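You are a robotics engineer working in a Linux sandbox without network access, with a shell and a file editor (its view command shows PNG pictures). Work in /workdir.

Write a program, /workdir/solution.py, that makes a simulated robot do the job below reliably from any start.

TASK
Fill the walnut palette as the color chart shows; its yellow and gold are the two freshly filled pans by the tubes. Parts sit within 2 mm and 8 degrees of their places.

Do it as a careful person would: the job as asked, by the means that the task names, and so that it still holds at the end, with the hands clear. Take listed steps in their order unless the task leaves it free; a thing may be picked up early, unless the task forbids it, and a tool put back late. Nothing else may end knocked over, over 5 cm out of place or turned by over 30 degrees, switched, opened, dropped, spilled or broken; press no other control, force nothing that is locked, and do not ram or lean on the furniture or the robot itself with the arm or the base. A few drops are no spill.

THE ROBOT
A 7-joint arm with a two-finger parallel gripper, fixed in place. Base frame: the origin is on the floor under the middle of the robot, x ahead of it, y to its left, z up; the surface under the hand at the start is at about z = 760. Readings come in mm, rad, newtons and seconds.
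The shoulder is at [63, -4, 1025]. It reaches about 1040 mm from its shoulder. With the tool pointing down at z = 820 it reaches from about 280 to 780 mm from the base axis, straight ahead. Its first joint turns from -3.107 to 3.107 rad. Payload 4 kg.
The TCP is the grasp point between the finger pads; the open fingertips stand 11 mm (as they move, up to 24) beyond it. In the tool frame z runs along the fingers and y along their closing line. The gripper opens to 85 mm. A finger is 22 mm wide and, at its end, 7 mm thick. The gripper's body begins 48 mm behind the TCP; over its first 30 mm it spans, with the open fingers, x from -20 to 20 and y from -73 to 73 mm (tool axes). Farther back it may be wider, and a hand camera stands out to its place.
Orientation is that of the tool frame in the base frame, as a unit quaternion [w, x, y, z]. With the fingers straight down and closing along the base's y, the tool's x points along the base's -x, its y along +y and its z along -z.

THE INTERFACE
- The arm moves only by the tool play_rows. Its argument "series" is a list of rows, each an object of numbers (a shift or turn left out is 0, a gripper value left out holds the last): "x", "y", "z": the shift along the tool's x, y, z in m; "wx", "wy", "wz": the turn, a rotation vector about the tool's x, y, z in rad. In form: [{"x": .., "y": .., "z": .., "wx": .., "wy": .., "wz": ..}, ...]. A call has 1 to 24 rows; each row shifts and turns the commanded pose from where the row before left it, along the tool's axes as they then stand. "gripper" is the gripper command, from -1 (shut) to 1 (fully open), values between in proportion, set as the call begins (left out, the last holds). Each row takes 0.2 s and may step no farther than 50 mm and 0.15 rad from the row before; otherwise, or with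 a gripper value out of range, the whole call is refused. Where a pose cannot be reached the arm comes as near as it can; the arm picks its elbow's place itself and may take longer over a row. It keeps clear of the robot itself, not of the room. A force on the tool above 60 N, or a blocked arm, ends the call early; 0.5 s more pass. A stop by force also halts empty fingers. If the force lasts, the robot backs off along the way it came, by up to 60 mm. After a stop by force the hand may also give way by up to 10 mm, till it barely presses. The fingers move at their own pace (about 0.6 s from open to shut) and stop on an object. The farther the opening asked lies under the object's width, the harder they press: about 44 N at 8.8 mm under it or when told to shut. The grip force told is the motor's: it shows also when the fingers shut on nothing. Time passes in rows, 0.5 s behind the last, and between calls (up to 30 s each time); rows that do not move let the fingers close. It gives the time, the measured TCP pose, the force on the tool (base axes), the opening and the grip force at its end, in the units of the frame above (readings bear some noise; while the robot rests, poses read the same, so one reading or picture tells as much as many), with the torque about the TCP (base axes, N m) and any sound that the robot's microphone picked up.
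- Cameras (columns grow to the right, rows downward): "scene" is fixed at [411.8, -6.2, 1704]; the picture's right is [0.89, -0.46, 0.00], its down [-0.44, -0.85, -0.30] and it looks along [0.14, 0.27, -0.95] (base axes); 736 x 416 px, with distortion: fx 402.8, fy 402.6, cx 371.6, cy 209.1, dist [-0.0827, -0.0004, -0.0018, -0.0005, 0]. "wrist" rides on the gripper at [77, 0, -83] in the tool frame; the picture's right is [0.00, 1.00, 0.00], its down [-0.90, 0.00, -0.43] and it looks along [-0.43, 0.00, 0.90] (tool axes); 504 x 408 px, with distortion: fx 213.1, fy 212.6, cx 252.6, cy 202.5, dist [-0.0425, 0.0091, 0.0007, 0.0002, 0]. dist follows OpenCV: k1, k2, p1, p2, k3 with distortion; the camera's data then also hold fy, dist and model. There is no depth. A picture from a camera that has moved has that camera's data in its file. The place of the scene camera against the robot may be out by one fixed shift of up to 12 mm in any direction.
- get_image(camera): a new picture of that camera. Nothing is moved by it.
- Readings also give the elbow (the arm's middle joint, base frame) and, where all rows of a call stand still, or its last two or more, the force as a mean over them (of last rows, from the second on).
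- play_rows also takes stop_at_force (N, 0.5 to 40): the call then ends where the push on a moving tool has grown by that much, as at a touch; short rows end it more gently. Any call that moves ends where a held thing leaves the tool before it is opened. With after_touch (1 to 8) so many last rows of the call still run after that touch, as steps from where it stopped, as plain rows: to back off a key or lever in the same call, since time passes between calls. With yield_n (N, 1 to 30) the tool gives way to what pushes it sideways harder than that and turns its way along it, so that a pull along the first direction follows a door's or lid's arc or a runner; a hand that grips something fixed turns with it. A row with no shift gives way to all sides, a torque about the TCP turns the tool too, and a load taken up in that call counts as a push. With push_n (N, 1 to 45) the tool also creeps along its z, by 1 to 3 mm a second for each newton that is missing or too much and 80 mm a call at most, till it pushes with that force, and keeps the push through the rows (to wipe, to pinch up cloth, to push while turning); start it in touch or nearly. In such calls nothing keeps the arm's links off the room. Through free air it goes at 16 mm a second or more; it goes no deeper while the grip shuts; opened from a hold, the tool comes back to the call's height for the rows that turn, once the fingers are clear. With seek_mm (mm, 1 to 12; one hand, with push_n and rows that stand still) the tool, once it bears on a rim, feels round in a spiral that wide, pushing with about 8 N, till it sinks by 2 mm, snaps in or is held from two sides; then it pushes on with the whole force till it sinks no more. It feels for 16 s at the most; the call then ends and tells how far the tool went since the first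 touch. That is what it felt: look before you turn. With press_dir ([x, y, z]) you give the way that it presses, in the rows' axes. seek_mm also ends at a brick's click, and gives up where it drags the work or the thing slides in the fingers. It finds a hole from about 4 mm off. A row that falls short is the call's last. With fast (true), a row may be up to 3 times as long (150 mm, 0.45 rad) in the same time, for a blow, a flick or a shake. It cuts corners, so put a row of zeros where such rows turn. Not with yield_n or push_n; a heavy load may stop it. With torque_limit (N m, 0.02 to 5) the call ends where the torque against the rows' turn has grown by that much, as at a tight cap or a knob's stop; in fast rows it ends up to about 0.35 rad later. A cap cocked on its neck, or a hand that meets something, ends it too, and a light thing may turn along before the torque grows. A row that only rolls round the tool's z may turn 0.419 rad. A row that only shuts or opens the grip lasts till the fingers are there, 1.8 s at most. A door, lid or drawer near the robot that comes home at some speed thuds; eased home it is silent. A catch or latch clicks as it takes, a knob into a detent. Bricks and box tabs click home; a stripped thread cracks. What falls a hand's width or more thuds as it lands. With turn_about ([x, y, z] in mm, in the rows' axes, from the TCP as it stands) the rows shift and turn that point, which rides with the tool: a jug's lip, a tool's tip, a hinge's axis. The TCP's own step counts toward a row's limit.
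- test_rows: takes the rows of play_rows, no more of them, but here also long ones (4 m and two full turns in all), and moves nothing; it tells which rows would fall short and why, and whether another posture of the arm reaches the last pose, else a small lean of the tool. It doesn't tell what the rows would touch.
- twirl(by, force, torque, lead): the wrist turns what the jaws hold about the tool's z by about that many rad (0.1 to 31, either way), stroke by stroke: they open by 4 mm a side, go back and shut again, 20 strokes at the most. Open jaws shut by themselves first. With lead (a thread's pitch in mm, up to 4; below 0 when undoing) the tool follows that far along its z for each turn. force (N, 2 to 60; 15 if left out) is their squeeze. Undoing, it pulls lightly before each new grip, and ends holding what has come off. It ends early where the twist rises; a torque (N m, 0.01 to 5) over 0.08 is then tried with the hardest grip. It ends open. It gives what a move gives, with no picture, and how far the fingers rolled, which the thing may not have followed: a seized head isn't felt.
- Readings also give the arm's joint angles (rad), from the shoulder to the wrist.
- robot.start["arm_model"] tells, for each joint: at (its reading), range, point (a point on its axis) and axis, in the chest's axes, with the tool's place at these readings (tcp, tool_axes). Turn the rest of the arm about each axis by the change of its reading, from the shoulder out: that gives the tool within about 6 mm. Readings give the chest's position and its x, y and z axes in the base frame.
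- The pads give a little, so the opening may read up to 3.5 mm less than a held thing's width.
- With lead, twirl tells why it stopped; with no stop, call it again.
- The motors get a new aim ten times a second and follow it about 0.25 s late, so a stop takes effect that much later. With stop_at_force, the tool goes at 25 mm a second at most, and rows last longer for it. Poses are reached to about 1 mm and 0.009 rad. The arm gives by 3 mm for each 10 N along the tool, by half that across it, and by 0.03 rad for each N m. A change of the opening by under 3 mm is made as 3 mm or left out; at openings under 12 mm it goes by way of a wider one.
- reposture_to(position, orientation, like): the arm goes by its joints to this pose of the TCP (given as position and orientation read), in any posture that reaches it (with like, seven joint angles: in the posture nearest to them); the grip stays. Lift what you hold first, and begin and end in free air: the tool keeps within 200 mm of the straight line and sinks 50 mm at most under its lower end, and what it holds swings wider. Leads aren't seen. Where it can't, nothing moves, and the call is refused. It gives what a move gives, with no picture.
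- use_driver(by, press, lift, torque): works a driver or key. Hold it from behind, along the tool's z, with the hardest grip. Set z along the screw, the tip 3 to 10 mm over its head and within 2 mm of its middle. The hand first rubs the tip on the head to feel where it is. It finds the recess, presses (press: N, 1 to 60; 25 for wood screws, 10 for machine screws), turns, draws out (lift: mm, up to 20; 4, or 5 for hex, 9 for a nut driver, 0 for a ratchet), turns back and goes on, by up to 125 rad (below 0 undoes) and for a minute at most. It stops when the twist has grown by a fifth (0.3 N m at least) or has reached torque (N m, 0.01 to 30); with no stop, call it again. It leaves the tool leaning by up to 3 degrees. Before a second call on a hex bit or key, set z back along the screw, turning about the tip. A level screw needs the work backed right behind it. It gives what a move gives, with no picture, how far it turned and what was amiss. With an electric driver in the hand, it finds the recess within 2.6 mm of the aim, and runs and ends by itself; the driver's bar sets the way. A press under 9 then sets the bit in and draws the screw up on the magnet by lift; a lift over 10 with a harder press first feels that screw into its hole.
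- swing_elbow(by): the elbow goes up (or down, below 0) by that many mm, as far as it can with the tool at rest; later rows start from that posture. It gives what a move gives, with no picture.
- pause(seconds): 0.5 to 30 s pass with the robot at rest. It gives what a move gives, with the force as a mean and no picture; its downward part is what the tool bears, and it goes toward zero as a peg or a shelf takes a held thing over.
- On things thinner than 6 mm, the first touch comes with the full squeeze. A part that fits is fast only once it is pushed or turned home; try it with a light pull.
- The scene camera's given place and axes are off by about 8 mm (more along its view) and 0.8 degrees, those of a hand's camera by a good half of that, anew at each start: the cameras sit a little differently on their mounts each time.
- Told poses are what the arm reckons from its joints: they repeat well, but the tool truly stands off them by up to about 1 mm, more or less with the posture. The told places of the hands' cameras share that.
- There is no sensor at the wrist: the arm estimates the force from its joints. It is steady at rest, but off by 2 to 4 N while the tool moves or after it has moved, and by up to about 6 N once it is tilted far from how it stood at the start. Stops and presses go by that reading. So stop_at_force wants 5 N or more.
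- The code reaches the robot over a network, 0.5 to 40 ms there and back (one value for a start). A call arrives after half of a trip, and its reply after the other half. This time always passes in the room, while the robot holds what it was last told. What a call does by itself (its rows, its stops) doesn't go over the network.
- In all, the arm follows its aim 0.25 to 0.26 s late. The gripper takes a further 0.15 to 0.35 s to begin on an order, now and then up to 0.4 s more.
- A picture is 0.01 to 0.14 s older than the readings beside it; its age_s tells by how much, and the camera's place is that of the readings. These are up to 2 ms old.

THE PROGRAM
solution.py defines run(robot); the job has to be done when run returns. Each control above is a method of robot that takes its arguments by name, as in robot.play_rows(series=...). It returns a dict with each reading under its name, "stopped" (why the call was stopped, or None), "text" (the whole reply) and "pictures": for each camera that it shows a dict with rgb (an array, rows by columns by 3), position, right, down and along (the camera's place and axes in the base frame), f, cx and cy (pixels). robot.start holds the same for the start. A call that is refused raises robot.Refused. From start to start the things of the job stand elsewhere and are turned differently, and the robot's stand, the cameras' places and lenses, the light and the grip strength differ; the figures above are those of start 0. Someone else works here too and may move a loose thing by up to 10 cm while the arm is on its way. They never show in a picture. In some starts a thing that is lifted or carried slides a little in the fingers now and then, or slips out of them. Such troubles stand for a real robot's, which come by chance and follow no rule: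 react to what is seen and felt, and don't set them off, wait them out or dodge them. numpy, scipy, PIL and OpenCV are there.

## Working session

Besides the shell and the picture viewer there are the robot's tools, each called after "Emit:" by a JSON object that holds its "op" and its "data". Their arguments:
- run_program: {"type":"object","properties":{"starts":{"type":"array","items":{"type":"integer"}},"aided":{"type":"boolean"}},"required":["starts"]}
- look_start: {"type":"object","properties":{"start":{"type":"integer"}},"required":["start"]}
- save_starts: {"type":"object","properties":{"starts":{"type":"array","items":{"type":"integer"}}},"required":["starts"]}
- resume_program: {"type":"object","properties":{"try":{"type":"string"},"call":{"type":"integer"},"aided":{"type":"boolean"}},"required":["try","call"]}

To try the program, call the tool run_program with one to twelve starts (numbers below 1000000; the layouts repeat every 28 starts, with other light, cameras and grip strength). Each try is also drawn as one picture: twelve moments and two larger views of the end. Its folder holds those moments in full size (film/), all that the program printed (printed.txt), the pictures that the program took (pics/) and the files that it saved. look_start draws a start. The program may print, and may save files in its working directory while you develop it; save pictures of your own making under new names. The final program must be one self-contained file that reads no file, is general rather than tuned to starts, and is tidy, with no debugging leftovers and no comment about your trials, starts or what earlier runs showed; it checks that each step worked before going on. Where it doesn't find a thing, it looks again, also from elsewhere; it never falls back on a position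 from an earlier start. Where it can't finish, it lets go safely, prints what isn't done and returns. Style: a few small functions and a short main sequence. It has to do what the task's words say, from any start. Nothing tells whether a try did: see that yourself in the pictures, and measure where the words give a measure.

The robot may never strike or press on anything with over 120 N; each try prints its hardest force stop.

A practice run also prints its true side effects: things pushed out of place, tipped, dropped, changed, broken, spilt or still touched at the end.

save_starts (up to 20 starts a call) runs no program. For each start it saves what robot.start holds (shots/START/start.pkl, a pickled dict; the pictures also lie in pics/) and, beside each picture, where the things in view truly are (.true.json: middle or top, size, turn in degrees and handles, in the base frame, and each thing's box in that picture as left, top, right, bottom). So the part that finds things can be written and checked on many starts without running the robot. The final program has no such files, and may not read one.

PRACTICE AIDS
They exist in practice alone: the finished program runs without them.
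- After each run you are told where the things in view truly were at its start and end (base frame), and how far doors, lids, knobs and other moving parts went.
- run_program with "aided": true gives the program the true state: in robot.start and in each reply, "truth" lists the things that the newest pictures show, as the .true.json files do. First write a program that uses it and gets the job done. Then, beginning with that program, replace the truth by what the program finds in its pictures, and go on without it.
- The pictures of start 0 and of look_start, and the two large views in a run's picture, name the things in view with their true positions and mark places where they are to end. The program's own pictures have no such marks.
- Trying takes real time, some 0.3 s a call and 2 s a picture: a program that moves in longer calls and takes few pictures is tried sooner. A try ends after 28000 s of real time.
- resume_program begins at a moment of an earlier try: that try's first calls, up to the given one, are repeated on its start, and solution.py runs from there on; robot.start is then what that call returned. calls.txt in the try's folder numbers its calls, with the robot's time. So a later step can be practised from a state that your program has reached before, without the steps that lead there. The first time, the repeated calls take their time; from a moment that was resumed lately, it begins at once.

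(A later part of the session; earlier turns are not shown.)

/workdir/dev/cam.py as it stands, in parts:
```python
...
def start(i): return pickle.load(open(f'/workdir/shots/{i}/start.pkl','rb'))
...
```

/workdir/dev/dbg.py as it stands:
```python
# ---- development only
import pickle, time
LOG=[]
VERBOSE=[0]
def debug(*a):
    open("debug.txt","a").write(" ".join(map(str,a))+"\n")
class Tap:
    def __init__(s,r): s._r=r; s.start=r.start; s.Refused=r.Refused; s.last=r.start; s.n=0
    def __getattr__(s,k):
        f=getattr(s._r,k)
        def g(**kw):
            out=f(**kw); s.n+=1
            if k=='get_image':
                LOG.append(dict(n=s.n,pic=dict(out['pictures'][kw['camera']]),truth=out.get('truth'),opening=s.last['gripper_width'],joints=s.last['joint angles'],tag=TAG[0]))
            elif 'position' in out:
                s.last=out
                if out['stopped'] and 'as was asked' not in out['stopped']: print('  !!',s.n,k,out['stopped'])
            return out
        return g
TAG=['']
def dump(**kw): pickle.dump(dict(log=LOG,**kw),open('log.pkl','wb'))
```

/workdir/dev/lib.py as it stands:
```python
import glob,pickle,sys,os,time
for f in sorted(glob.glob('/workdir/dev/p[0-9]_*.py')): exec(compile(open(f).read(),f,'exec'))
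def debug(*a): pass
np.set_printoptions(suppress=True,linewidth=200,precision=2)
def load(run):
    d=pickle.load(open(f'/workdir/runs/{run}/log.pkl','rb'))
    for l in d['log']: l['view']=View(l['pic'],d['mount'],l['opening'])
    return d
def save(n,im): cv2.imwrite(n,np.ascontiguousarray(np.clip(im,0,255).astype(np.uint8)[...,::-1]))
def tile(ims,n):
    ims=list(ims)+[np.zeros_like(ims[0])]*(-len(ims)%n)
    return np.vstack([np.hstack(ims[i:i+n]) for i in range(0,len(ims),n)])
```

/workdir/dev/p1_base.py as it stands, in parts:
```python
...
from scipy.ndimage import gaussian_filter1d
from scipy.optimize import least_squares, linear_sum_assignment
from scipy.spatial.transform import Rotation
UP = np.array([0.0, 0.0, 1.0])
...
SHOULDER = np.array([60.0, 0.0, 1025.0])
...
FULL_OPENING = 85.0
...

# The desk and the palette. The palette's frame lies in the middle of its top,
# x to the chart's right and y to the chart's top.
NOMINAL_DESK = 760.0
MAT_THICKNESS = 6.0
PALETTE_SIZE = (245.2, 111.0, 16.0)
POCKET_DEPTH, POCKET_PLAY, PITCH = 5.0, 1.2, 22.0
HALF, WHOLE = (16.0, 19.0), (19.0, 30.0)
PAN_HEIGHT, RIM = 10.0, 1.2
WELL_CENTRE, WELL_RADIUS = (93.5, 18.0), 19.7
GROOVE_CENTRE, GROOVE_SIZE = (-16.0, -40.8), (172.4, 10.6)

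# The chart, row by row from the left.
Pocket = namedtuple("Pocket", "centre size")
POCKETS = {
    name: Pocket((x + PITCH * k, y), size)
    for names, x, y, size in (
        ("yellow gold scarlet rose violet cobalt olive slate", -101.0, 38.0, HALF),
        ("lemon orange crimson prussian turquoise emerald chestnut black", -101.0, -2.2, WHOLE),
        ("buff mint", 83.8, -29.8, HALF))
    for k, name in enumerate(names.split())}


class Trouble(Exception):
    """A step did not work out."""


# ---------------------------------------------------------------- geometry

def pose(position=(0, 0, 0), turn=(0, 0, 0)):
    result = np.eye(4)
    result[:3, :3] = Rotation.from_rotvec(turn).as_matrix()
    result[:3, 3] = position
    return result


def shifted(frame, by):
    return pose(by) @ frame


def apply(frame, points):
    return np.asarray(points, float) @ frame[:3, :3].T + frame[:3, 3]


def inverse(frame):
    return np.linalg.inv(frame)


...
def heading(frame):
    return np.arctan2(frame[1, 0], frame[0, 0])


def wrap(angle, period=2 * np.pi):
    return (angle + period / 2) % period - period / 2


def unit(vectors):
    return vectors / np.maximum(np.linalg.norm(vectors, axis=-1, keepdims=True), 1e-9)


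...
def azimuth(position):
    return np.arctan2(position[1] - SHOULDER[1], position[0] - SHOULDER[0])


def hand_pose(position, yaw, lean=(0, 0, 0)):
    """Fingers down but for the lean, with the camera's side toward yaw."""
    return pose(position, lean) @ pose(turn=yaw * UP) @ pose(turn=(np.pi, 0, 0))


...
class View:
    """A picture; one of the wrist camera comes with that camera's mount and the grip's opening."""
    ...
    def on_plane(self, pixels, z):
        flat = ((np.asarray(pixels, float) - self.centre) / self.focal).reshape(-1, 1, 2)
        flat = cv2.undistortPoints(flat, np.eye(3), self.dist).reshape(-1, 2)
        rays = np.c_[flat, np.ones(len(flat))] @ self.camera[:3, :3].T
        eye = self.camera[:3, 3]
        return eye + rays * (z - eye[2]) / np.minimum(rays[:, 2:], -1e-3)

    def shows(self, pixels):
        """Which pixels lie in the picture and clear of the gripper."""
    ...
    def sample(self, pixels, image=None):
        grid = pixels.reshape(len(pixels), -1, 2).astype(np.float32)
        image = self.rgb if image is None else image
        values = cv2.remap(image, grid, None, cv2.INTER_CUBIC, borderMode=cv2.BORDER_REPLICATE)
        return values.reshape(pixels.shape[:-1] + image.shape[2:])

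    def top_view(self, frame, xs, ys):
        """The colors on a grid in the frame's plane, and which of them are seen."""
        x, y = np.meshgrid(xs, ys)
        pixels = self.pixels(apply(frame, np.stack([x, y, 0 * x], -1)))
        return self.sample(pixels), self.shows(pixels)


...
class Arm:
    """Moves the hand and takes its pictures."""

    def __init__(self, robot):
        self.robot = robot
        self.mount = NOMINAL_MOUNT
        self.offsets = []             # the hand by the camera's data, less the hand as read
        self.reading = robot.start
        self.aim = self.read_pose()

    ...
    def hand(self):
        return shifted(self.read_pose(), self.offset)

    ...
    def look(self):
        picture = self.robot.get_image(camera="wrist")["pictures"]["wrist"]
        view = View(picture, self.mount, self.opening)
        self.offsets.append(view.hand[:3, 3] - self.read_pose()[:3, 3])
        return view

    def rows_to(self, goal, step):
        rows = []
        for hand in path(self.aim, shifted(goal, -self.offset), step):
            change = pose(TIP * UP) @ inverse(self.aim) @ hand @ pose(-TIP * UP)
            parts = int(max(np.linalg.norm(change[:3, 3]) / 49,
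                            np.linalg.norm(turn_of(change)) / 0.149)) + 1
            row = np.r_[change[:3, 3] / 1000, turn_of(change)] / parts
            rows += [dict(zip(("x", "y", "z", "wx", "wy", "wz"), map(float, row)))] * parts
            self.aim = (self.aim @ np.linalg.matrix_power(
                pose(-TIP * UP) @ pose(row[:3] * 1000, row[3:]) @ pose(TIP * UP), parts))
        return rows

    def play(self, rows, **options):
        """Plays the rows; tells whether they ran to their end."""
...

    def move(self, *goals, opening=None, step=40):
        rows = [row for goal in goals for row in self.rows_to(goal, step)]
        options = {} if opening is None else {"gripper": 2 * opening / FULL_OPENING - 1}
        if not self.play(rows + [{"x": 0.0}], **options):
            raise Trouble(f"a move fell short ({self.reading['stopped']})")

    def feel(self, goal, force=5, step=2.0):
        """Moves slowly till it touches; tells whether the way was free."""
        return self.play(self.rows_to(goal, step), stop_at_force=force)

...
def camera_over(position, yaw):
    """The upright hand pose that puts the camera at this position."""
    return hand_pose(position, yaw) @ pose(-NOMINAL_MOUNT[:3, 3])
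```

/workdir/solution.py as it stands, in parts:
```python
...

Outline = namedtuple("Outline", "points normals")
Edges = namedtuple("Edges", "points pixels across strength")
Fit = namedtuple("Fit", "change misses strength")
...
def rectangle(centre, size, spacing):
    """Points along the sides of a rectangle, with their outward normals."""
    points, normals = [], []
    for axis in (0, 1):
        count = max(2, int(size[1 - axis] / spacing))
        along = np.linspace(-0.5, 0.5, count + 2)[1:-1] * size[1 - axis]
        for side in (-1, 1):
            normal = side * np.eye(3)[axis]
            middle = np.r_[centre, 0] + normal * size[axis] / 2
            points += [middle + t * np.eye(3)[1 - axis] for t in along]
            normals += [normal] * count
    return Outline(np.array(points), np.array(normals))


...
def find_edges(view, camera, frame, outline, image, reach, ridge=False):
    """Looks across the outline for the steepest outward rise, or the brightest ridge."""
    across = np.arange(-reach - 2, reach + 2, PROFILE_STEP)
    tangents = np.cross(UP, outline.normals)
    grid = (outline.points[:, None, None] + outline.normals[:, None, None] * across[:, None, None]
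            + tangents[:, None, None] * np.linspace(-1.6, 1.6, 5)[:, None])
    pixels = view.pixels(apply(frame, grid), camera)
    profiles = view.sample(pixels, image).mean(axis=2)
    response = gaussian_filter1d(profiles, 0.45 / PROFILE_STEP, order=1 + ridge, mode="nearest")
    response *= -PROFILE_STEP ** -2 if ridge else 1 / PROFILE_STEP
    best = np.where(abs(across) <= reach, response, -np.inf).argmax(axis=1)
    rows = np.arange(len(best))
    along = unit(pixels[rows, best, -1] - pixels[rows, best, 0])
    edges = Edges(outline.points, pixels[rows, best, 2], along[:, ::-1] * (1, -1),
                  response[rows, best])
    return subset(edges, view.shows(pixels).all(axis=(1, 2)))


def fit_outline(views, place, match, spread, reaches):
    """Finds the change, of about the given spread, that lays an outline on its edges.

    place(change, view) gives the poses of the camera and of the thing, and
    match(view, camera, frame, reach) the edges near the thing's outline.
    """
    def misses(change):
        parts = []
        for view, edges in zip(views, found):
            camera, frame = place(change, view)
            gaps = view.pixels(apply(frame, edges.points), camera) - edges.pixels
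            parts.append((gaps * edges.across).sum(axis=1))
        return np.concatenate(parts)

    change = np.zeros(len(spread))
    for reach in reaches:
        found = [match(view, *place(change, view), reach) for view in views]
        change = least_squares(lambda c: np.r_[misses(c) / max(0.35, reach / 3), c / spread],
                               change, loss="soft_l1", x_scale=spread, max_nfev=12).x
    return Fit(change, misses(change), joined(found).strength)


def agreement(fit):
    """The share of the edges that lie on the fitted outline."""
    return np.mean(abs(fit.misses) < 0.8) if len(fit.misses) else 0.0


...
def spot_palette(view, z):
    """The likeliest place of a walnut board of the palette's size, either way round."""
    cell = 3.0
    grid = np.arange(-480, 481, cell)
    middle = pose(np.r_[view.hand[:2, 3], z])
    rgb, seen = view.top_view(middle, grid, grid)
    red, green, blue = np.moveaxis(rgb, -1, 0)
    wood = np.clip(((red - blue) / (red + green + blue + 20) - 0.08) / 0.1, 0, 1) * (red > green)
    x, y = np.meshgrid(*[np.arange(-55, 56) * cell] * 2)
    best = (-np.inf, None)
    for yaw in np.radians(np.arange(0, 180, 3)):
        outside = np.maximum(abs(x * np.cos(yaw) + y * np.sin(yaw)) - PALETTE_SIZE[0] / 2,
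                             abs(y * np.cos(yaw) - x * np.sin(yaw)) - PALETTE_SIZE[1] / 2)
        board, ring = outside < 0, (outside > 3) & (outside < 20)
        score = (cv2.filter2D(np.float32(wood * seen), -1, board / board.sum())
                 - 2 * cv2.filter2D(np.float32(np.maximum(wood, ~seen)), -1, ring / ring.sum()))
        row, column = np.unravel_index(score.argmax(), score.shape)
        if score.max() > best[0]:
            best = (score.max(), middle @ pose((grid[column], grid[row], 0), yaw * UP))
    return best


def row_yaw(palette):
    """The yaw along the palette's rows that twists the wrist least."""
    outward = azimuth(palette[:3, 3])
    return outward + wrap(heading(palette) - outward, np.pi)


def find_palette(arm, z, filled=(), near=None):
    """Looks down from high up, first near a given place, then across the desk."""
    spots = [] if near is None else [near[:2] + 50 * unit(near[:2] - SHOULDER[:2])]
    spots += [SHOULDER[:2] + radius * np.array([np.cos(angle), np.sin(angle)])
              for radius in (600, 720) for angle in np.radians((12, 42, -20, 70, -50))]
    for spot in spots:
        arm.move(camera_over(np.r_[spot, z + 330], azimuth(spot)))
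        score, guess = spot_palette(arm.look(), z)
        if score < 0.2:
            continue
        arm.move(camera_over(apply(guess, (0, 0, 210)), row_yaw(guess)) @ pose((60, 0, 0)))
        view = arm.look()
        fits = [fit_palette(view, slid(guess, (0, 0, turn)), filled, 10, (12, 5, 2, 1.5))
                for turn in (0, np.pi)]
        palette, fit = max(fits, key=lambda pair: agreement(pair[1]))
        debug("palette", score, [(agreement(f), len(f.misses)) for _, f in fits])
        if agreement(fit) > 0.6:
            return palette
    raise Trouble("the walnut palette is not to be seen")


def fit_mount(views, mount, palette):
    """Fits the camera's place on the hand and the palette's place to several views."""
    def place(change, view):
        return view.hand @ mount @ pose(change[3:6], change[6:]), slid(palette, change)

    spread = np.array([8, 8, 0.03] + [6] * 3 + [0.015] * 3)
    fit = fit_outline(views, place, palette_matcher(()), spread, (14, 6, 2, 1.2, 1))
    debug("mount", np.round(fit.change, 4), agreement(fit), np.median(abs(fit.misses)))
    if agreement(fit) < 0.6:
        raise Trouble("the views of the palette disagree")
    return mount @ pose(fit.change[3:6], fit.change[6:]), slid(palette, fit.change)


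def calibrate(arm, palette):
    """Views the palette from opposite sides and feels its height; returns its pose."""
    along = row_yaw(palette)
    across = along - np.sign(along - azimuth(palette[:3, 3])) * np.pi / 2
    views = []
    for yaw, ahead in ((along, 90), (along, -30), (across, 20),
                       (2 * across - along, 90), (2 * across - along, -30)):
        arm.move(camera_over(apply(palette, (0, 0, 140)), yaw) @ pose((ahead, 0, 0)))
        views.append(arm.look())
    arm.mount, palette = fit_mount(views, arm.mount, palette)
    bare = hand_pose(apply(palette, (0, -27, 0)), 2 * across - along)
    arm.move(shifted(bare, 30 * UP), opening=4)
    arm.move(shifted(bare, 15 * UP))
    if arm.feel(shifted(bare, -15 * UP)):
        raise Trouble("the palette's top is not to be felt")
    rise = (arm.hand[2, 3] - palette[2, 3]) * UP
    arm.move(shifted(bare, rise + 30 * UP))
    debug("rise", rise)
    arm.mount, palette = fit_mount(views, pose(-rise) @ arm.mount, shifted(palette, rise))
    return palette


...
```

View /tmp/s.png

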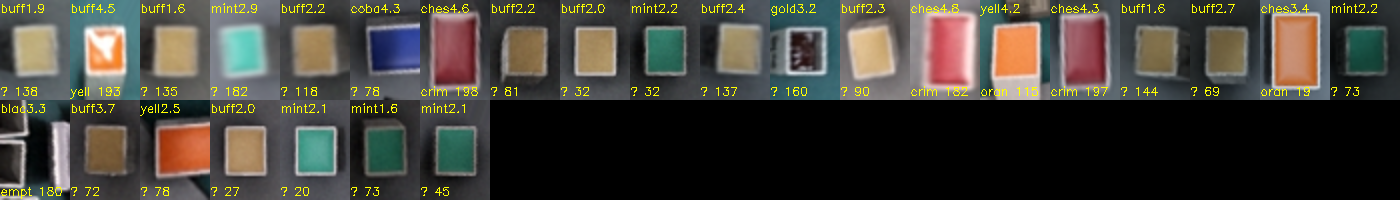

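```bash
cd /workdir/dev; python3 - <<'E'
s=open('p1_base.py').read()
a=s.index('# The desk and the palette.');b=s.index('class Trouble')
s=s[:a]+'''# The desk and the palette. The palette's frame lies in the middle of its top,
# x to the chart's right and y to the chart's top.
NOMINAL_DESK = 760.0
MAT_THICKNESS = 6.0
PALETTE_SIZE = (245.2, 111.0, 16.0)
RECESS_DEPTH, BEVEL, POCKET_PLAY, PITCH = 5.0, 1.0, 1.2, 22.0
WELL_CENTRE, WELL_RADIUS = (93.5, 18.0), 19.7
GROOVE_CENTRE, GROOVE_SIZE = (-16.0, -40.8), (172.4, 10.6)

# The parts. A part's frame lies in the middle of its top, with the axes that
# the palette has once the part is in its place.
HALF, WHOLE, RIM = (16.0, 19.0, 10.0), (19.0, 30.0, 10.0), 1.2
DISH = (42.0, 42.0, 17.0)
BRUSH = (168.0, 9.0, 9.0)
HANDLE_END, FERRULE_END = 39.0, 60.5

# The chart, row by row from the left.
Pocket = namedtuple("Pocket", "centre size")
POCKETS = {
    name: Pocket((x + PITCH * k, y), size)
    for names, x, y, size in (
        ("yellow gold scarlet rose violet cobalt olive slate", -101.0, 38.0, HALF),
        ("lemon orange crimson prussian turquoise emerald chestnut black", -101.0, -2.2, WHOLE),
        ("buff mint", 83.8, -29.8, HALF))
    for k, name in enumerate(names.split())}

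# The paints' colors, as a share of the white of the pan's rim.
PAINTS = {
PAINTS_HERE}


'''+s[b:]
s=s.replace('''    def move(self, *goals, opening=None, step=40):
        rows = [row for goal in goals for row in self.rows_to(goal, step)]
        options = {} if opening is None else {"gripper": 2 * opening / FULL_OPENING - 1}
        if not self.play(rows + [{"x": 0.0}], **options):
            raise Trouble(f"a move fell short ({self.reading['stopped']})")
''','''    def move(self, *goals, opening=None, step=40, exact=True):
        rows = [row for goal in goals for row in self.rows_to(goal, step)]
        options = {} if opening is None else {"gripper": 2 * opening / FULL_OPENING - 1}
        if not self.play(rows + [{"x": 0.0}], **options) and (exact or self.reading["stopped"]):
            raise Trouble(f"a move fell short ({self.reading['stopped'] or 'out of reach'})")

    def look_from(self, hand, opening=None):
        self.move(hand, opening=opening, exact=False)
        return self.look()
''')
s=s.replace('''    def rows_to(''','''    def look_from_above(self):
        return View(self.robot.get_image(camera="scene")["pictures"]["scene"])

    def rows_to(''')
s=s.replace("from scipy.optimize import least_squares, linear_sum_assignment","from scipy.optimize import least_squares")
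s=s.replace('''def wrap(''','''def tilt(frame):
    return np.arccos(min(abs(frame[2, 2]), 1))


def wrap(''')
s=s.replace("PAINTS_HERE","""    "yellow": (1.01, 0.55, 0.08), "gold": (0.23, 0.12, 0.11), "scarlet": (0.88, 0.21, 0.2), "rose": (0.98, 0.55, 0.76), "violet": (0.48, 0.26, 0.65), "cobalt": (0.25, 0.5, 0.88), "olive": (0.56, 0.7, 0.26), "slate": (0.62, 0.65, 0.71), "lemon": (1.06, 1.0, 0.27), "orange": (1.02, 0.56, 0.26), "crimson": (0.79, 0.18, 0.23), "prussian": (0.21, 0.33, 0.72), "turquoise": (0.29, 0.76, 0.77), "emerald": (0.28, 0.59, 0.34), "chestnut": (0.62, 0.35, 0.24), "black": (0.21, 0.2, 0.22), "buff": (0.99, 0.91, 0.71), "mint": (0.44, 0.9, 0.82), "empty": (0.31, 0.3, 0.3)""")
open('p1_base.py','w').write(s)
E
cat > p2_palette.py <<'E'
# ---------------------------------------------------------------- fitting outlines

Outline = namedtuple("Outline", "points normals")
Edges = namedtuple("Edges", "points pixels across")
PROFILE_STEP = 0.15


def rectangle(centre, size, spacing, z=0.0):
    """Points along the sides of a rectangle, with their outward normals."""
    points, normals = [], []
    for axis in (0, 1):
        count = max(2, int(size[1 - axis] / spacing))
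        along = np.linspace(-0.5, 0.5, count + 2)[1:-1] * size[1 - axis]
        for side in (-1, 1):
            normal = side * np.eye(3)[axis]
            middle = np.r_[centre, z] + normal * size[axis] / 2
            points += [middle + t * np.eye(3)[1 - axis] for t in along]
            normals += [normal] * count
    return Outline(np.array(points), np.array(normals))


def circle(centre, radius, count, z=0.0):
    angles = np.arange(count) * 2 * np.pi / count
    normals = np.c_[np.cos(angles), np.sin(angles), np.zeros(count)]
    return Outline(np.r_[centre, z] + radius * normals, normals)


def joined(parts):
    return type(parts[0])(*map(np.concatenate, zip(*parts)))


def subset(part, keep):
    return type(part)(*(values[keep] for values in part))


def find_edges(view, camera, frame, outline, image, reach, ridge=False):
    """Looks across the outline for the steepest outward rise, or the brightest ridge."""
    across = np.arange(-reach - 2, reach + 2, PROFILE_STEP)
    tangents = np.cross(UP, outline.normals)
    grid = (outline.points[:, None, None] + outline.normals[:, None, None] * across[:, None, None]
            + tangents[:, None, None] * np.linspace(-1.6, 1.6, 5)[:, None])
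    pixels = view.pixels(apply(frame, grid), camera)
    profiles = view.sample(pixels, image).mean(axis=2)
    response = gaussian_filter1d(-profiles if ridge else profiles, 0.45 / PROFILE_STEP,
                                 order=1 + ridge, mode="nearest")
    best = np.where(abs(across) <= reach, response, -np.inf).argmax(axis=1)
    rows = np.arange(len(best))
    along = unit(pixels[rows, best, -1] - pixels[rows, best, 0])
    edges = Edges(outline.points, pixels[rows, best, 2], along[:, ::-1] * (1, -1))
    return subset(edges, view.shows(pixels).all(axis=(1, 2)))


def fit_outline(views, place, match, spread, reaches):
    """Finds the change, of about the given spread, that lays an outline on its edges.

    place(change, view) gives the poses of the camera and of the thing, and
    match(view, camera, frame, reach) the edges near the thing's outline.
    Also returns by how many pixels each edge is missed.
    """
    def misses(change):
        parts = []
        for view, edges in zip(views, found):
            camera, frame = place(change, view)
            gaps = view.pixels(apply(frame, edges.points), camera) - edges.pixels
            parts.append((gaps * edges.across).sum(axis=1))
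        return np.concatenate(parts)

    change, spread = np.zeros(len(spread)), np.array(spread, float)
    for reach in reaches:
        found = [match(view, *place(change, view), reach) for view in views]
        change = least_squares(lambda c: np.r_[misses(c) / max(0.35, reach / 3), c / spread],
                               change, loss="soft_l1", x_scale=spread, max_nfev=12).x
    return change, abs(misses(change))


def agreement(misses):
    """The share of the edges that lie on the fitted outline."""
    return np.mean(misses < 0.8) if len(misses) else 0.0


def slid(frame, change):
    return frame @ pose((change[0], change[1], 0), change[2] * UP)


def beyond(points, size):
    """How far points lie outside a rectangle about the origin."""
    return (abs(points[..., :2]) - np.divide(size[:2], 2)).max(axis=-1)


def best_placing(view, middle, cell, cells, maps, weights):
    """Slides and turns a pattern over a level grid; gives its best score and its frame there.

    maps(rgb, seen) gives some features of the picture, and weights(points)
    for each of them what it counts at these points of the pattern.
    """
    grid = np.arange(-cells, cells + 1) * cell
    features = [np.float32(feature) for feature in maps(*view.top_view(middle, grid, grid))]
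    x, y = np.meshgrid(*[np.arange(-48, 49) * cell] * 2)
    best = (-np.inf, None)
    for yaw in np.radians(np.arange(0, 360, 3)):
        points = apply(pose(turn=-yaw * UP), np.stack([x, y, 0 * x], -1))
        score = sum(cv2.filter2D(feature, -1, weight)
                    for feature, weight in zip(features, weights(points)))
        row, column = np.unravel_index(score.argmax(), score.shape)
        if score.max() > best[0]:
            best = (score.max(), middle @ pose((grid[column], grid[row], 0), yaw * UP))
    return best


def mean_over(region):
    return region / region.sum()


def brownness(rgb):
    red, green, blue = np.moveaxis(rgb, -1, 0)
    return np.clip(((red - blue) / (red + green + blue + 20) - 0.08) / 0.1, 0, 1) * (red > green)


def tealness(rgb):
    red, green, blue = np.moveaxis(rgb, -1, 0)
    return np.clip(((np.minimum(green, blue) - red) / (red + green + 20) - 0.08) / 0.15, 0, 1)


def whiteness(rgb):
    return rgb.min(axis=-1)


# ---------------------------------------------------------------- the palette

BORDER = rectangle((0, 0), PALETTE_SIZE, 7, -BEVEL)
RECESSES = {name: rectangle(pocket.centre, np.add(pocket.size, POCKET_PLAY), 8, -BEVEL)
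            for name, pocket in POCKETS.items()}
RECESSES["dish"] = circle(WELL_CENTRE, WELL_RADIUS, 16, -BEVEL)
RECESSES["brush"] = rectangle(GROOVE_CENTRE, GROOVE_SIZE, 10, -BEVEL)


def palette_matcher(filled):
    """Matches the palette's border and, from near, its empty recesses and its pans' rims."""
    empty = [outline for name, outline in RECESSES.items() if name not in filled]
    rims = [rectangle(frame[:2, 3], np.subtract(POCKETS[name].size, RIM), 8, frame[2, 3])
            for name, frame in filled.items() if name in POCKETS]

    def match(view, camera, frame, reach):
        eye = apply(inverse(frame), camera[:3, 3])
        facing = ((eye - BORDER.points) * BORDER.normals).sum(axis=1) > -2
        foot = BORDER.points - np.outer(facing, (PALETTE_SIZE[2] - BEVEL) * UP)
        red, blue = view.rgb[..., 0].copy(), view.rgb[..., 2]
        if reach >= 3:
            return find_edges(view, camera, frame, Outline(foot, BORDER.normals), blue - red, reach)
        parts = [find_edges(view, camera, frame, BORDER, blue - red, reach) if facing.all() else
                 find_edges(view, camera, frame, subset(BORDER, ~facing), blue - red, reach)]
        if empty:
            parts.append(find_edges(view, camera, frame, joined(empty), red, reach))
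        if rims:
            parts.append(find_edges(view, camera, frame, joined(rims), whiteness(view.rgb),
                                    reach, ridge=True))
        return joined(parts)
    return match


def fit_palette(view, guess, filled, spread, reaches):
    """The palette's pose near the guess, and the share of its edges that agree."""
    def place(change, view):
        return view.camera, slid(guess, change) @ pose(change[3] * UP, (*change[4:], 0))

    change, misses = fit_outline([view], place, palette_matcher(filled),
                                 spread * np.array([1, 1, 0.01, 0.3, 0.002, 0.002]), reaches)
    return slid(guess, change), agreement(misses)


def spot_palette(view, z):
    """The likeliest place of a walnut board of the palette's size, either way round."""
    def maps(rgb, seen):
        return brownness(rgb) * seen, np.where(seen, brownness(rgb), 0.3)

    def weights(points):
        outside = beyond(points, PALETTE_SIZE)
        return mean_over(outside < 0), -2 * mean_over((outside > 4) & (outside < 20))

    return best_placing(view, pose((400, 0, z)), 4.0, 160, maps, weights)


def row_yaw(palette):
    """The yaw along the palette's rows that twists the wrist least."""
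    outward = azimuth(palette[:3, 3])
    return outward + wrap(heading(palette) - outward, np.pi)


def overviews(arm, z, near):
    """Pictures of the desk from high up, first near a given place if there is one."""
    spots = [] if near is None else [near[:2] + 50 * unit(near[:2] - SHOULDER[:2])]
    spots += [SHOULDER[:2] + 560 * np.array([np.cos(angle), np.sin(angle)])
              for angle in np.radians((35, 5, -25, 60))]
    if near is None:
        yield View(arm.robot.start["pictures"]["scene"])
    for spot in spots:
        yield arm.look_from(camera_over(np.r_[spot, z + 330], azimuth(spot)), FULL_OPENING)
        yield arm.look_from_above()


def find_palette(arm, z, filled, near=None):
    for overview in overviews(arm, z, near):
        score, guess = spot_palette(overview, z)
        if score < 0.45:
            continue
        for _ in range(2):
            view = arm.look_from(camera_over(apply(guess, (0, 0, 210)), row_yaw(guess))
                                 @ pose((60, 0, 0)), FULL_OPENING)
            _, guess = spot_palette(view, z)
            fits = [fit_palette(view, slid(guess, (0, 0, turn)), filled, 10, (12, 5, 2, 1.5))
                    for turn in (0, np.pi)]
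            palette, share = max(fits, key=lambda fit: fit[1])
            debug("palette", score, [f[1] for f in fits])
            if share > 0.7:
                return palette
    raise Trouble("the walnut palette is not to be seen")


def fit_mount(views, mount, palette):
    """Fits the camera's place on the hand and the palette's place to several views."""
    def place(change, view):
        return view.hand @ mount @ pose(change[3:6], change[6:]), slid(palette, change)

    change, misses = fit_outline(views, place, palette_matcher({}),
                                 [8, 8, 0.03] + [6] * 3 + [0.015] * 3, (14, 6, 2, 1.2, 1))
    debug("mount", np.round(change, 4), agreement(misses), np.median(misses))
    if agreement(misses) < 0.75:
        raise Trouble("the views of the palette disagree")
    return mount @ pose(change[3:6], change[6:]), slid(palette, change)


def calibrate(arm, palette):
    """Views the palette from opposite sides and feels its height; returns its pose."""
    along = row_yaw(palette)
    across = along - np.sign(along - azimuth(palette[:3, 3])) * np.pi / 2
    views = [arm.look_from(camera_over(apply(palette, (0, 0, 140)), yaw) @ pose((ahead, 0, 0)))
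             for yaw, ahead in ((along, 90), (along, -30), (across, 20),
                                (2 * across - along, 90), (2 * across - along, -30))]
    arm.mount, palette = fit_mount(views, arm.mount, palette)
    bare = hand_pose(apply(palette, (0, -27, 0)), 2 * across - along)
    arm.move(shifted(bare, 30 * UP), opening=4)
    arm.move(shifted(bare, 15 * UP))
    missed = arm.feel(shifted(bare, -12 * UP))
    rise = (arm.hand[2, 3] - palette[2, 3]) * UP
    arm.move(shifted(bare, rise + 30 * UP))
    debug("rise", rise)
    if missed:
        raise Trouble("the palette's top is not to be felt")
    arm.mount, palette = fit_mount(views, pose(-rise) @ arm.mount, shifted(palette, rise))
    return palette


E
cat > p3_parts.py <<'E'
# ---------------------------------------------------------------- seeing the parts

# shade(rgb) is the image in which the outline shows, spread how far a first
# guess may be off, grip the fingertips' place in the part, seat its place in the palette.
Part = namedtuple("Part", "size outline shade spread grip seat")
Sighting = namedtuple("Sighting", "name frame doubt")


def seat(centre, size):
    return pose((*centre, size[2] - RECESS_DEPTH))


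def handle_outline():
    """The sides of the brush's handle, its butt and its step to the ferrule."""
    butt, radius = -BRUSH[0] / 2, BRUSH[1] / 2
    sides = rectangle((-15, 0), (100, BRUSH[1]), 8, -radius)
    ends = Outline(np.array([(butt, 0, -radius), (HANDLE_END, 0, 0)] * 4),
                   np.array([(-1.0, 0, 0), (1.0, 0, 0)] * 4))
    return joined([subset(sides, sides.normals[:, 1] != 0), ends])


PARTS = {name: Part(size, rectangle((0, 0), np.subtract(size, RIM), 2.5), whiteness,
                    (2, 2, 5, 0.4, 0.4, 0.15), (0, 0, -6.0), seat(centre, size))
         for name, (centre, size) in POCKETS.items()}
PARTS["brush"] = Part(BRUSH, handle_outline(), lambda rgb: rgb[..., 0] - rgb[..., 1],
                      (4, 2, 5, 0.001, 0.05, 0.05), (-12, 0, -7.0), seat(GROOVE_CENTRE, BRUSH))
PARTS["dish"] = Part(DISH, circle((0, 0), DISH[0] / 2, 40), lambda rgb: -whiteness(rgb),
                     (2, 2, 5, 0.3, 0.3, 0.001), (0, 0, -10.0), seat(WELL_CENTRE, DISH))


def fit_part(views, name, guess, spread, reaches):
    """The part's frame near the guess, and by how many pixels its edges are missed."""
    part = PARTS[name]

    def place(change, view):
        return view.camera, guess @ pose(change[:3], change[3:])

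    def match(view, camera, frame, reach):
        return find_edges(view, camera, frame, part.outline, part.shade(view.rgb), reach,
                          ridge=name in POCKETS)

    change, misses = fit_outline(views, place, match, spread, reaches)
    return place(change, views[0])[1], misses


def measure(views, name, guess):
    """The part's frame from two views; a half pan may be guessed a quarter turn off."""
    turns = (0, np.pi / 2) if PARTS[name].size == HALF else (0,)
    fits = [fit_part(views, name, slid(guess, (0, 0, turn)), PARTS[name].spread,
                     (5, 4, 2.5, 1.5, 1)) for turn in turns]
    frame, misses = min(fits, key=lambda fit: np.minimum(fit[1], 1).sum() / (len(fit[1]) + 1e-9))
    debug("measure", name, frame[:3, 3].round(1), np.degrees(tilt(frame)).round(1), agreement(misses), len(misses))
    if agreement(misses) < 0.7:
        raise Trouble("its outline is not clear")
    return frame


def white_shapes(view, z):
    """Outlines of white at height z, from bright to dim: is it a hole, frame, size, fill."""
    white = cv2.resize(whiteness(view.rgb), None, fx=2, fy=2, interpolation=cv2.INTER_CUBIC)
    white = cv2.GaussianBlur(white, (0, 0), 0.8)
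    for level in np.geomspace(230, 25, 36):
        contours, tree = cv2.findContours(np.uint8(white > level), cv2.RETR_CCOMP,
                                          cv2.CHAIN_APPROX_SIMPLE)
        for k, contour in enumerate(contours):
            pixels = contour[:, 0] / 2 - 0.25
            if 150 < cv2.contourArea(contour) < 40000 and view.shows(pixels).all():
                border = np.float32(view.on_plane(pixels, z)[:, :2])
                centre, size, angle = cv2.minAreaRect(border)
                frame = pose((*centre, z), np.radians(angle + 90 * (size[0] > size[1])) * UP)
                fill = cv2.contourArea(border) / np.prod(size)
                yield tree[0, k, 3] >= 0, frame, np.sort(size), fill


def paint_doubts(view, frame, size):
    """For each paint, how unlike a pan of it this patch is; none if it has no white rim."""
    border = rectangle((0, 0), size, 2)
    across = border.points[:, None] + border.normals[:, None] * np.arange(-1, 3.6, 0.5)[:, None]
    pixels = view.pixels(apply(frame, across))
    colors = view.sample(pixels)
    white = whiteness(colors)
    rim = np.median(colors[np.arange(len(colors)), white[:, :6].argmax(axis=1)], axis=0)
    if (not view.shows(pixels[:, :6]).all() or rim.min() < 0.65 * rim.max()
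            or np.median(white[:, -1] / (white[:, :6].max(axis=1) + 1)) > 0.75):
        return {}
    paint = view.top_view(frame, *np.outer(size - 4, np.linspace(-0.5, 0.5, 9)))[0] / rim
    color = np.median(paint[whiteness(paint) <= np.median(whiteness(paint))], axis=0)
    uneven = np.median(abs(paint - color).mean(axis=2))
    debug_color(frame, color)
    doubts = {}
    for name, wanted in PAINTS.items():
        gap = color - wanted
        inner = np.subtract((POCKETS[name].size if name in POCKETS else HALF)[:2], RIM)
        doubts[name] = np.linalg.norm(np.r_[(gap - gap.mean()) / (0.012 + 0.06 * np.ptp(wanted)),
                                            gap.mean() / 0.09, uneven / 0.07,
                                            (size - inner) / (2.5, 1.8)])
    return doubts


def spot_parts(view, z):
    """Sightings of the pans and the dish, taken to stand on a top at height z."""
    sightings, taken = [], []
    for hole, frame, size, fill in white_shapes(view, z + HALF[2]):
        if hole and 8 < size[0] < 23 and 12 < size[1] < 36 and fill > 0.68:
            if all(np.linalg.norm(frame[:3, 3] - centre) > 5 for centre in taken):
                doubts = paint_doubts(view, frame, size)
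                taken += [frame[:3, 3]] * bool(doubts)
                sightings += [Sighting(name, frame, doubt) for name, doubt in doubts.items()
                              if doubt < min(5, min(doubts.values()) + 0.7)]
        elif not hole and abs(size - DISH[0] - 2).max() < 7 and abs(fill - np.pi / 4) < 0.06:
            centre = view.on_plane(view.pixels(frame[:3, 3]), z + DISH[2])[0]
            sightings.append(Sighting("dish", pose(centre), abs(size - DISH[0] - 2).sum()))
    return sightings


def spot_brush(view, middle):
    """Sightings of the brush, by its teal handle, plain ferrule and brown bristles."""
    def maps(rgb, seen):
        return tealness(rgb) * seen, brownness(rgb) * seen

    def weights(points):
        x, side = points[..., 0], abs(points[..., 1])
        handle, ferrule = (x > -80) & (x < HANDLE_END), (x > HANDLE_END) & (x < FERRULE_END)
        bristles = (x > FERRULE_END) & (x < 76)
        core, flank = side < 3, (side > 7) & (side < 11)
        plain = mean_over(ferrule & core)
        return (mean_over(handle & core) - 0.3 * mean_over(handle & flank) - 0.5 * plain,
                0.5 * (mean_over(bristles & core) - 0.6 * mean_over(bristles & flank) - plain))

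    score, frame = best_placing(view, middle, 2.0, 160, maps, weights)
    debug("brush", score, frame[:3, 3].round(), np.degrees(heading(frame)))
    return [Sighting("brush", frame, 2 - score)] if score > 0.8 else []


E
cat >> lib.py <<'E'
COL=[]
def debug_color(f,c): COL.append((f[:3,3],c))
def recal(d):
    vs=[l['view'] for l in d['log'] if l['tag']=='cal']
    d['mount'],d['palette']=fit_mount(vs,d['mount'],d['palette'])
    for l in d['log']: l['view']=View(l['pic'],d['mount'],l['opening'])
    return d
E
echo 'def debug_color(f,c): pass' >> dbg.py
cat > /tmp/a.py <<'E'
exec(open('/workdir/dev/lib.py').read())
from collections import Counter
RUNS=['009_start%d'%s for s in (2,3,7,10,15,16,18,22,23,27)]+['010_start%d'%s for s in (5,8,9,11,12,13,14)]
ren={'arylide':'yellow','quinacridone':'gold'};cols={}
for r in RUNS:
    d=recal(load(r));P=d['palette'];tr={ren.get(t['name'].split()[0],t['name'].split()[0]):t for l in d['log'] for t in (l['truth'] or []) if 'pan' in t['name']}
    S=[];COL.clear()
    for l in d['log']:
        if l['tag']=='survey': S+=spot_parts(l['view'],P[2,3]-16)
    best={n:min([s for s in S if s.name==n],key=lambda s:s.doubt,default=None) for n in list(POCKETS)+['dish']}
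    for l in d['log']:
        if l['tag'] not in ('survey','find'): S+=spot_parts(l['view'],P[2,3]-16)
    for n in POCKETS:
        c=tr[n]['centre'] if n in tr else best[n].frame[:3,3] if best[n] else (0,0,0)
        cols.setdefault(n,[]).extend(k for p,k in COL if np.linalg.norm(p[:2]-c[:2])<6)
    cols.setdefault('empty',[]).extend(k for p,k in COL if apply(inverse(P),p)[1]>140 and np.ptp(k)<.06)
    wrong=[n for n in tr if best[n] is None or np.linalg.norm(best[n].frame[:2,3]-tr[n]['centre'][:2])>10]
    bs=[];
    def debug(*a):
        if a[0]=='brush': bs.append((round(float(a[1]),2),apply(inverse(P),a[2])[:2].round().tolist(),round(wrap(a[3]-np.degrees(heading(P)),360))))
    for v in [l['view'] for l in d['log'] if l['tag']=='survey'][1:2]: spot_brush(v,shifted(P,-5*UP))
    print(r,'wrong',wrong,'maxdoubt',max(round(b.doubt,1) for b in best.values() if b),[(n,best[n] and apply(inverse(P),best[n].frame[:3,3])[:2].round().tolist()) for n in ('buff','mint','dish')],len({tuple((s.frame[:2,3]/20).round()) for s in S if s.name=='dish'}),bs)
print({n:tuple(float(x) for x in np.median(v,0).astype(float).round(2)) for n,v in cols.items()})
E
python3 /tmp/a.py | sed 's/np.float64//g'
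```

```text
009_start2 wrong ['slate'] maxdoubt 4.2 [('buff', [-151.0, -26.0]), ('mint', [204.0, 32.0]), ('dish', [85.0, -105.0])] 1 [(1.19, [-24.0, -112.0], 0)]
009_start3 wrong ['slate'] maxdoubt 3.6 [('buff', [-150.0, -61.0]), ('mint', [205.0, 32.0]), ('dish', [85.0, -105.0])] 1 [(1.17, [-25.0, -112.0], 0)]
009_start7 wrong [] maxdoubt 3.5 [('buff', [-161.0, -31.0]), ('mint', [205.0, 32.0]), ('dish', [85.0, -104.0])] 2 [(1.27, [-24.0, -112.0], 0)]
009_start10 wrong ['emerald'] maxdoubt 3.7 [('buff', [-160.0, -32.0]), ('mint', [205.0, 32.0]), ('dish', [85.0, -106.0])] 2 [(1.31, [-24.0, -112.0], 0)]
009_start15 wrong [] maxdoubt 3.4 [('buff', [-160.0, -31.0]), ('mint', [205.0, 33.0]), ('dish', None)] 0 [(1.05, [-96.0, 68.0], -177)]
009_start16 wrong ['cobalt'] maxdoubt 3.1 [('buff', [-171.0, -23.0]), ('mint', [205.0, 32.0]), ('dish', None)] 2 [(1.09, [-24.0, -112.0], 0)]
009_start18 wrong ['cobalt', 'slate'] maxdoubt 3.6 [('buff', [-160.0, -31.0]), ('mint', [204.0, 32.0]), ('dish', None)] 1 [(1.12, [-24.0, -112.0], 0)]
009_start22 wrong ['emerald'] maxdoubt 3.7 [('buff', [-161.0, -32.0]), ('mint', [204.0, 32.0]), ('dish', [83.0, -105.0])] 1 [(1.11, [-24.0, -112.0], 0)]
009_start23 wrong ['slate'] maxdoubt 3.1 [('buff', [-160.0, -32.0]), ('mint', [205.0, 32.0]), ('dish', None)] 0 [(1.19, [-24.0, -112.0], 0)]
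009_start27 wrong ['slate'] maxdoubt 2.0 [('buff', [-160.0, -32.0]), ('mint', [204.0, 32.0]), ('dish', [84.0, -105.0])] 1 [(1.29, [-24.0, -112.0], 0)]
010_start5 wrong [] maxdoubt 2.3 [('buff', [-148.0, -15.0]), ('mint', [205.0, 33.0]), ('dish', [268.0, -116.0])] 1 [(1.31, [-24.0, -112.0], 0)]
010_start8 wrong [] maxdoubt 3.0 [('buff', [-154.0, -20.0]), ('mint', [205.0, 32.0]), ('dish', [85.0, -106.0])] 1 [(1.4, [-24.0, -112.0], 0)]
010_start9 wrong [] maxdoubt 6.6 [('buff', [-160.0, -32.0]), ('mint', [205.0, 32.0]), ('dish', [258.0, -151.0])] 1 [(1.39, [-24.0, -112.0], 0)]
010_start11 wrong [] maxdoubt 2.6 [('buff', [-162.0, -32.0]), ('mint', [204.0, 32.0]), ('dish', [86.0, -106.0])] 1 [(1.09, [-24.0, -112.0], 0)]
010_start12 wrong [] maxdoubt 3.6 [('buff', [-166.0, -14.0]), ('mint', [205.0, 33.0]), ('dish', [85.0, -106.0])] 1 [(1.36, [-24.0, -112.0], 0)]
010_start13 wrong [] maxdoubt 6.2 [('buff', [-153.0, -49.0]), ('mint', [205.0, 32.0]), ('dish', [82.0, -155.0])] 1 [(1.24, [-24.0, -112.0], 0)]
010_start14 wrong [] maxdoubt 2.9 [('buff', [-161.0, -32.0]), ('mint', [205.0, 32.0]), ('dish', [85.0, -106.0])] 1 [(1.15, [-24.0, -112.0], 0)]
{'yellow': (1.01, 0.56, 0.06), 'gold': (0.18, 0.09, 0.08), 'scarlet': (0.88, 0.2, 0.19), 'rose': (0.97, 0.54, 0.75), 'violet': (0.45, 0.23, 0.62), 'cobalt': (0.24, 0.49, 0.87), 'olive': (0.56, 0.69, 0.22), 'slate': (0.59, 0.63, 0.68), 'lemon': (1.06, 0.99, 0.21), 'orange': (1.02, 0.55, 0.23), 'crimson': (0.79, 0.17, 0.22), 'prussian': (0.2, 0.3, 0.7), 'turquoise': (0.22, 0.71, 0.72), 'emerald': (0.25, 0.56, 0.3), 'chestnut': (0.64, 0.37, 0.25), 'black': (0.18, 0.18, 0.19), 'buff': (0.98, 0.9, 0.7), 'mint': (0.44, 0.89, 0.81), 'empty': (0.24, 0.23, 0.23)}
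```

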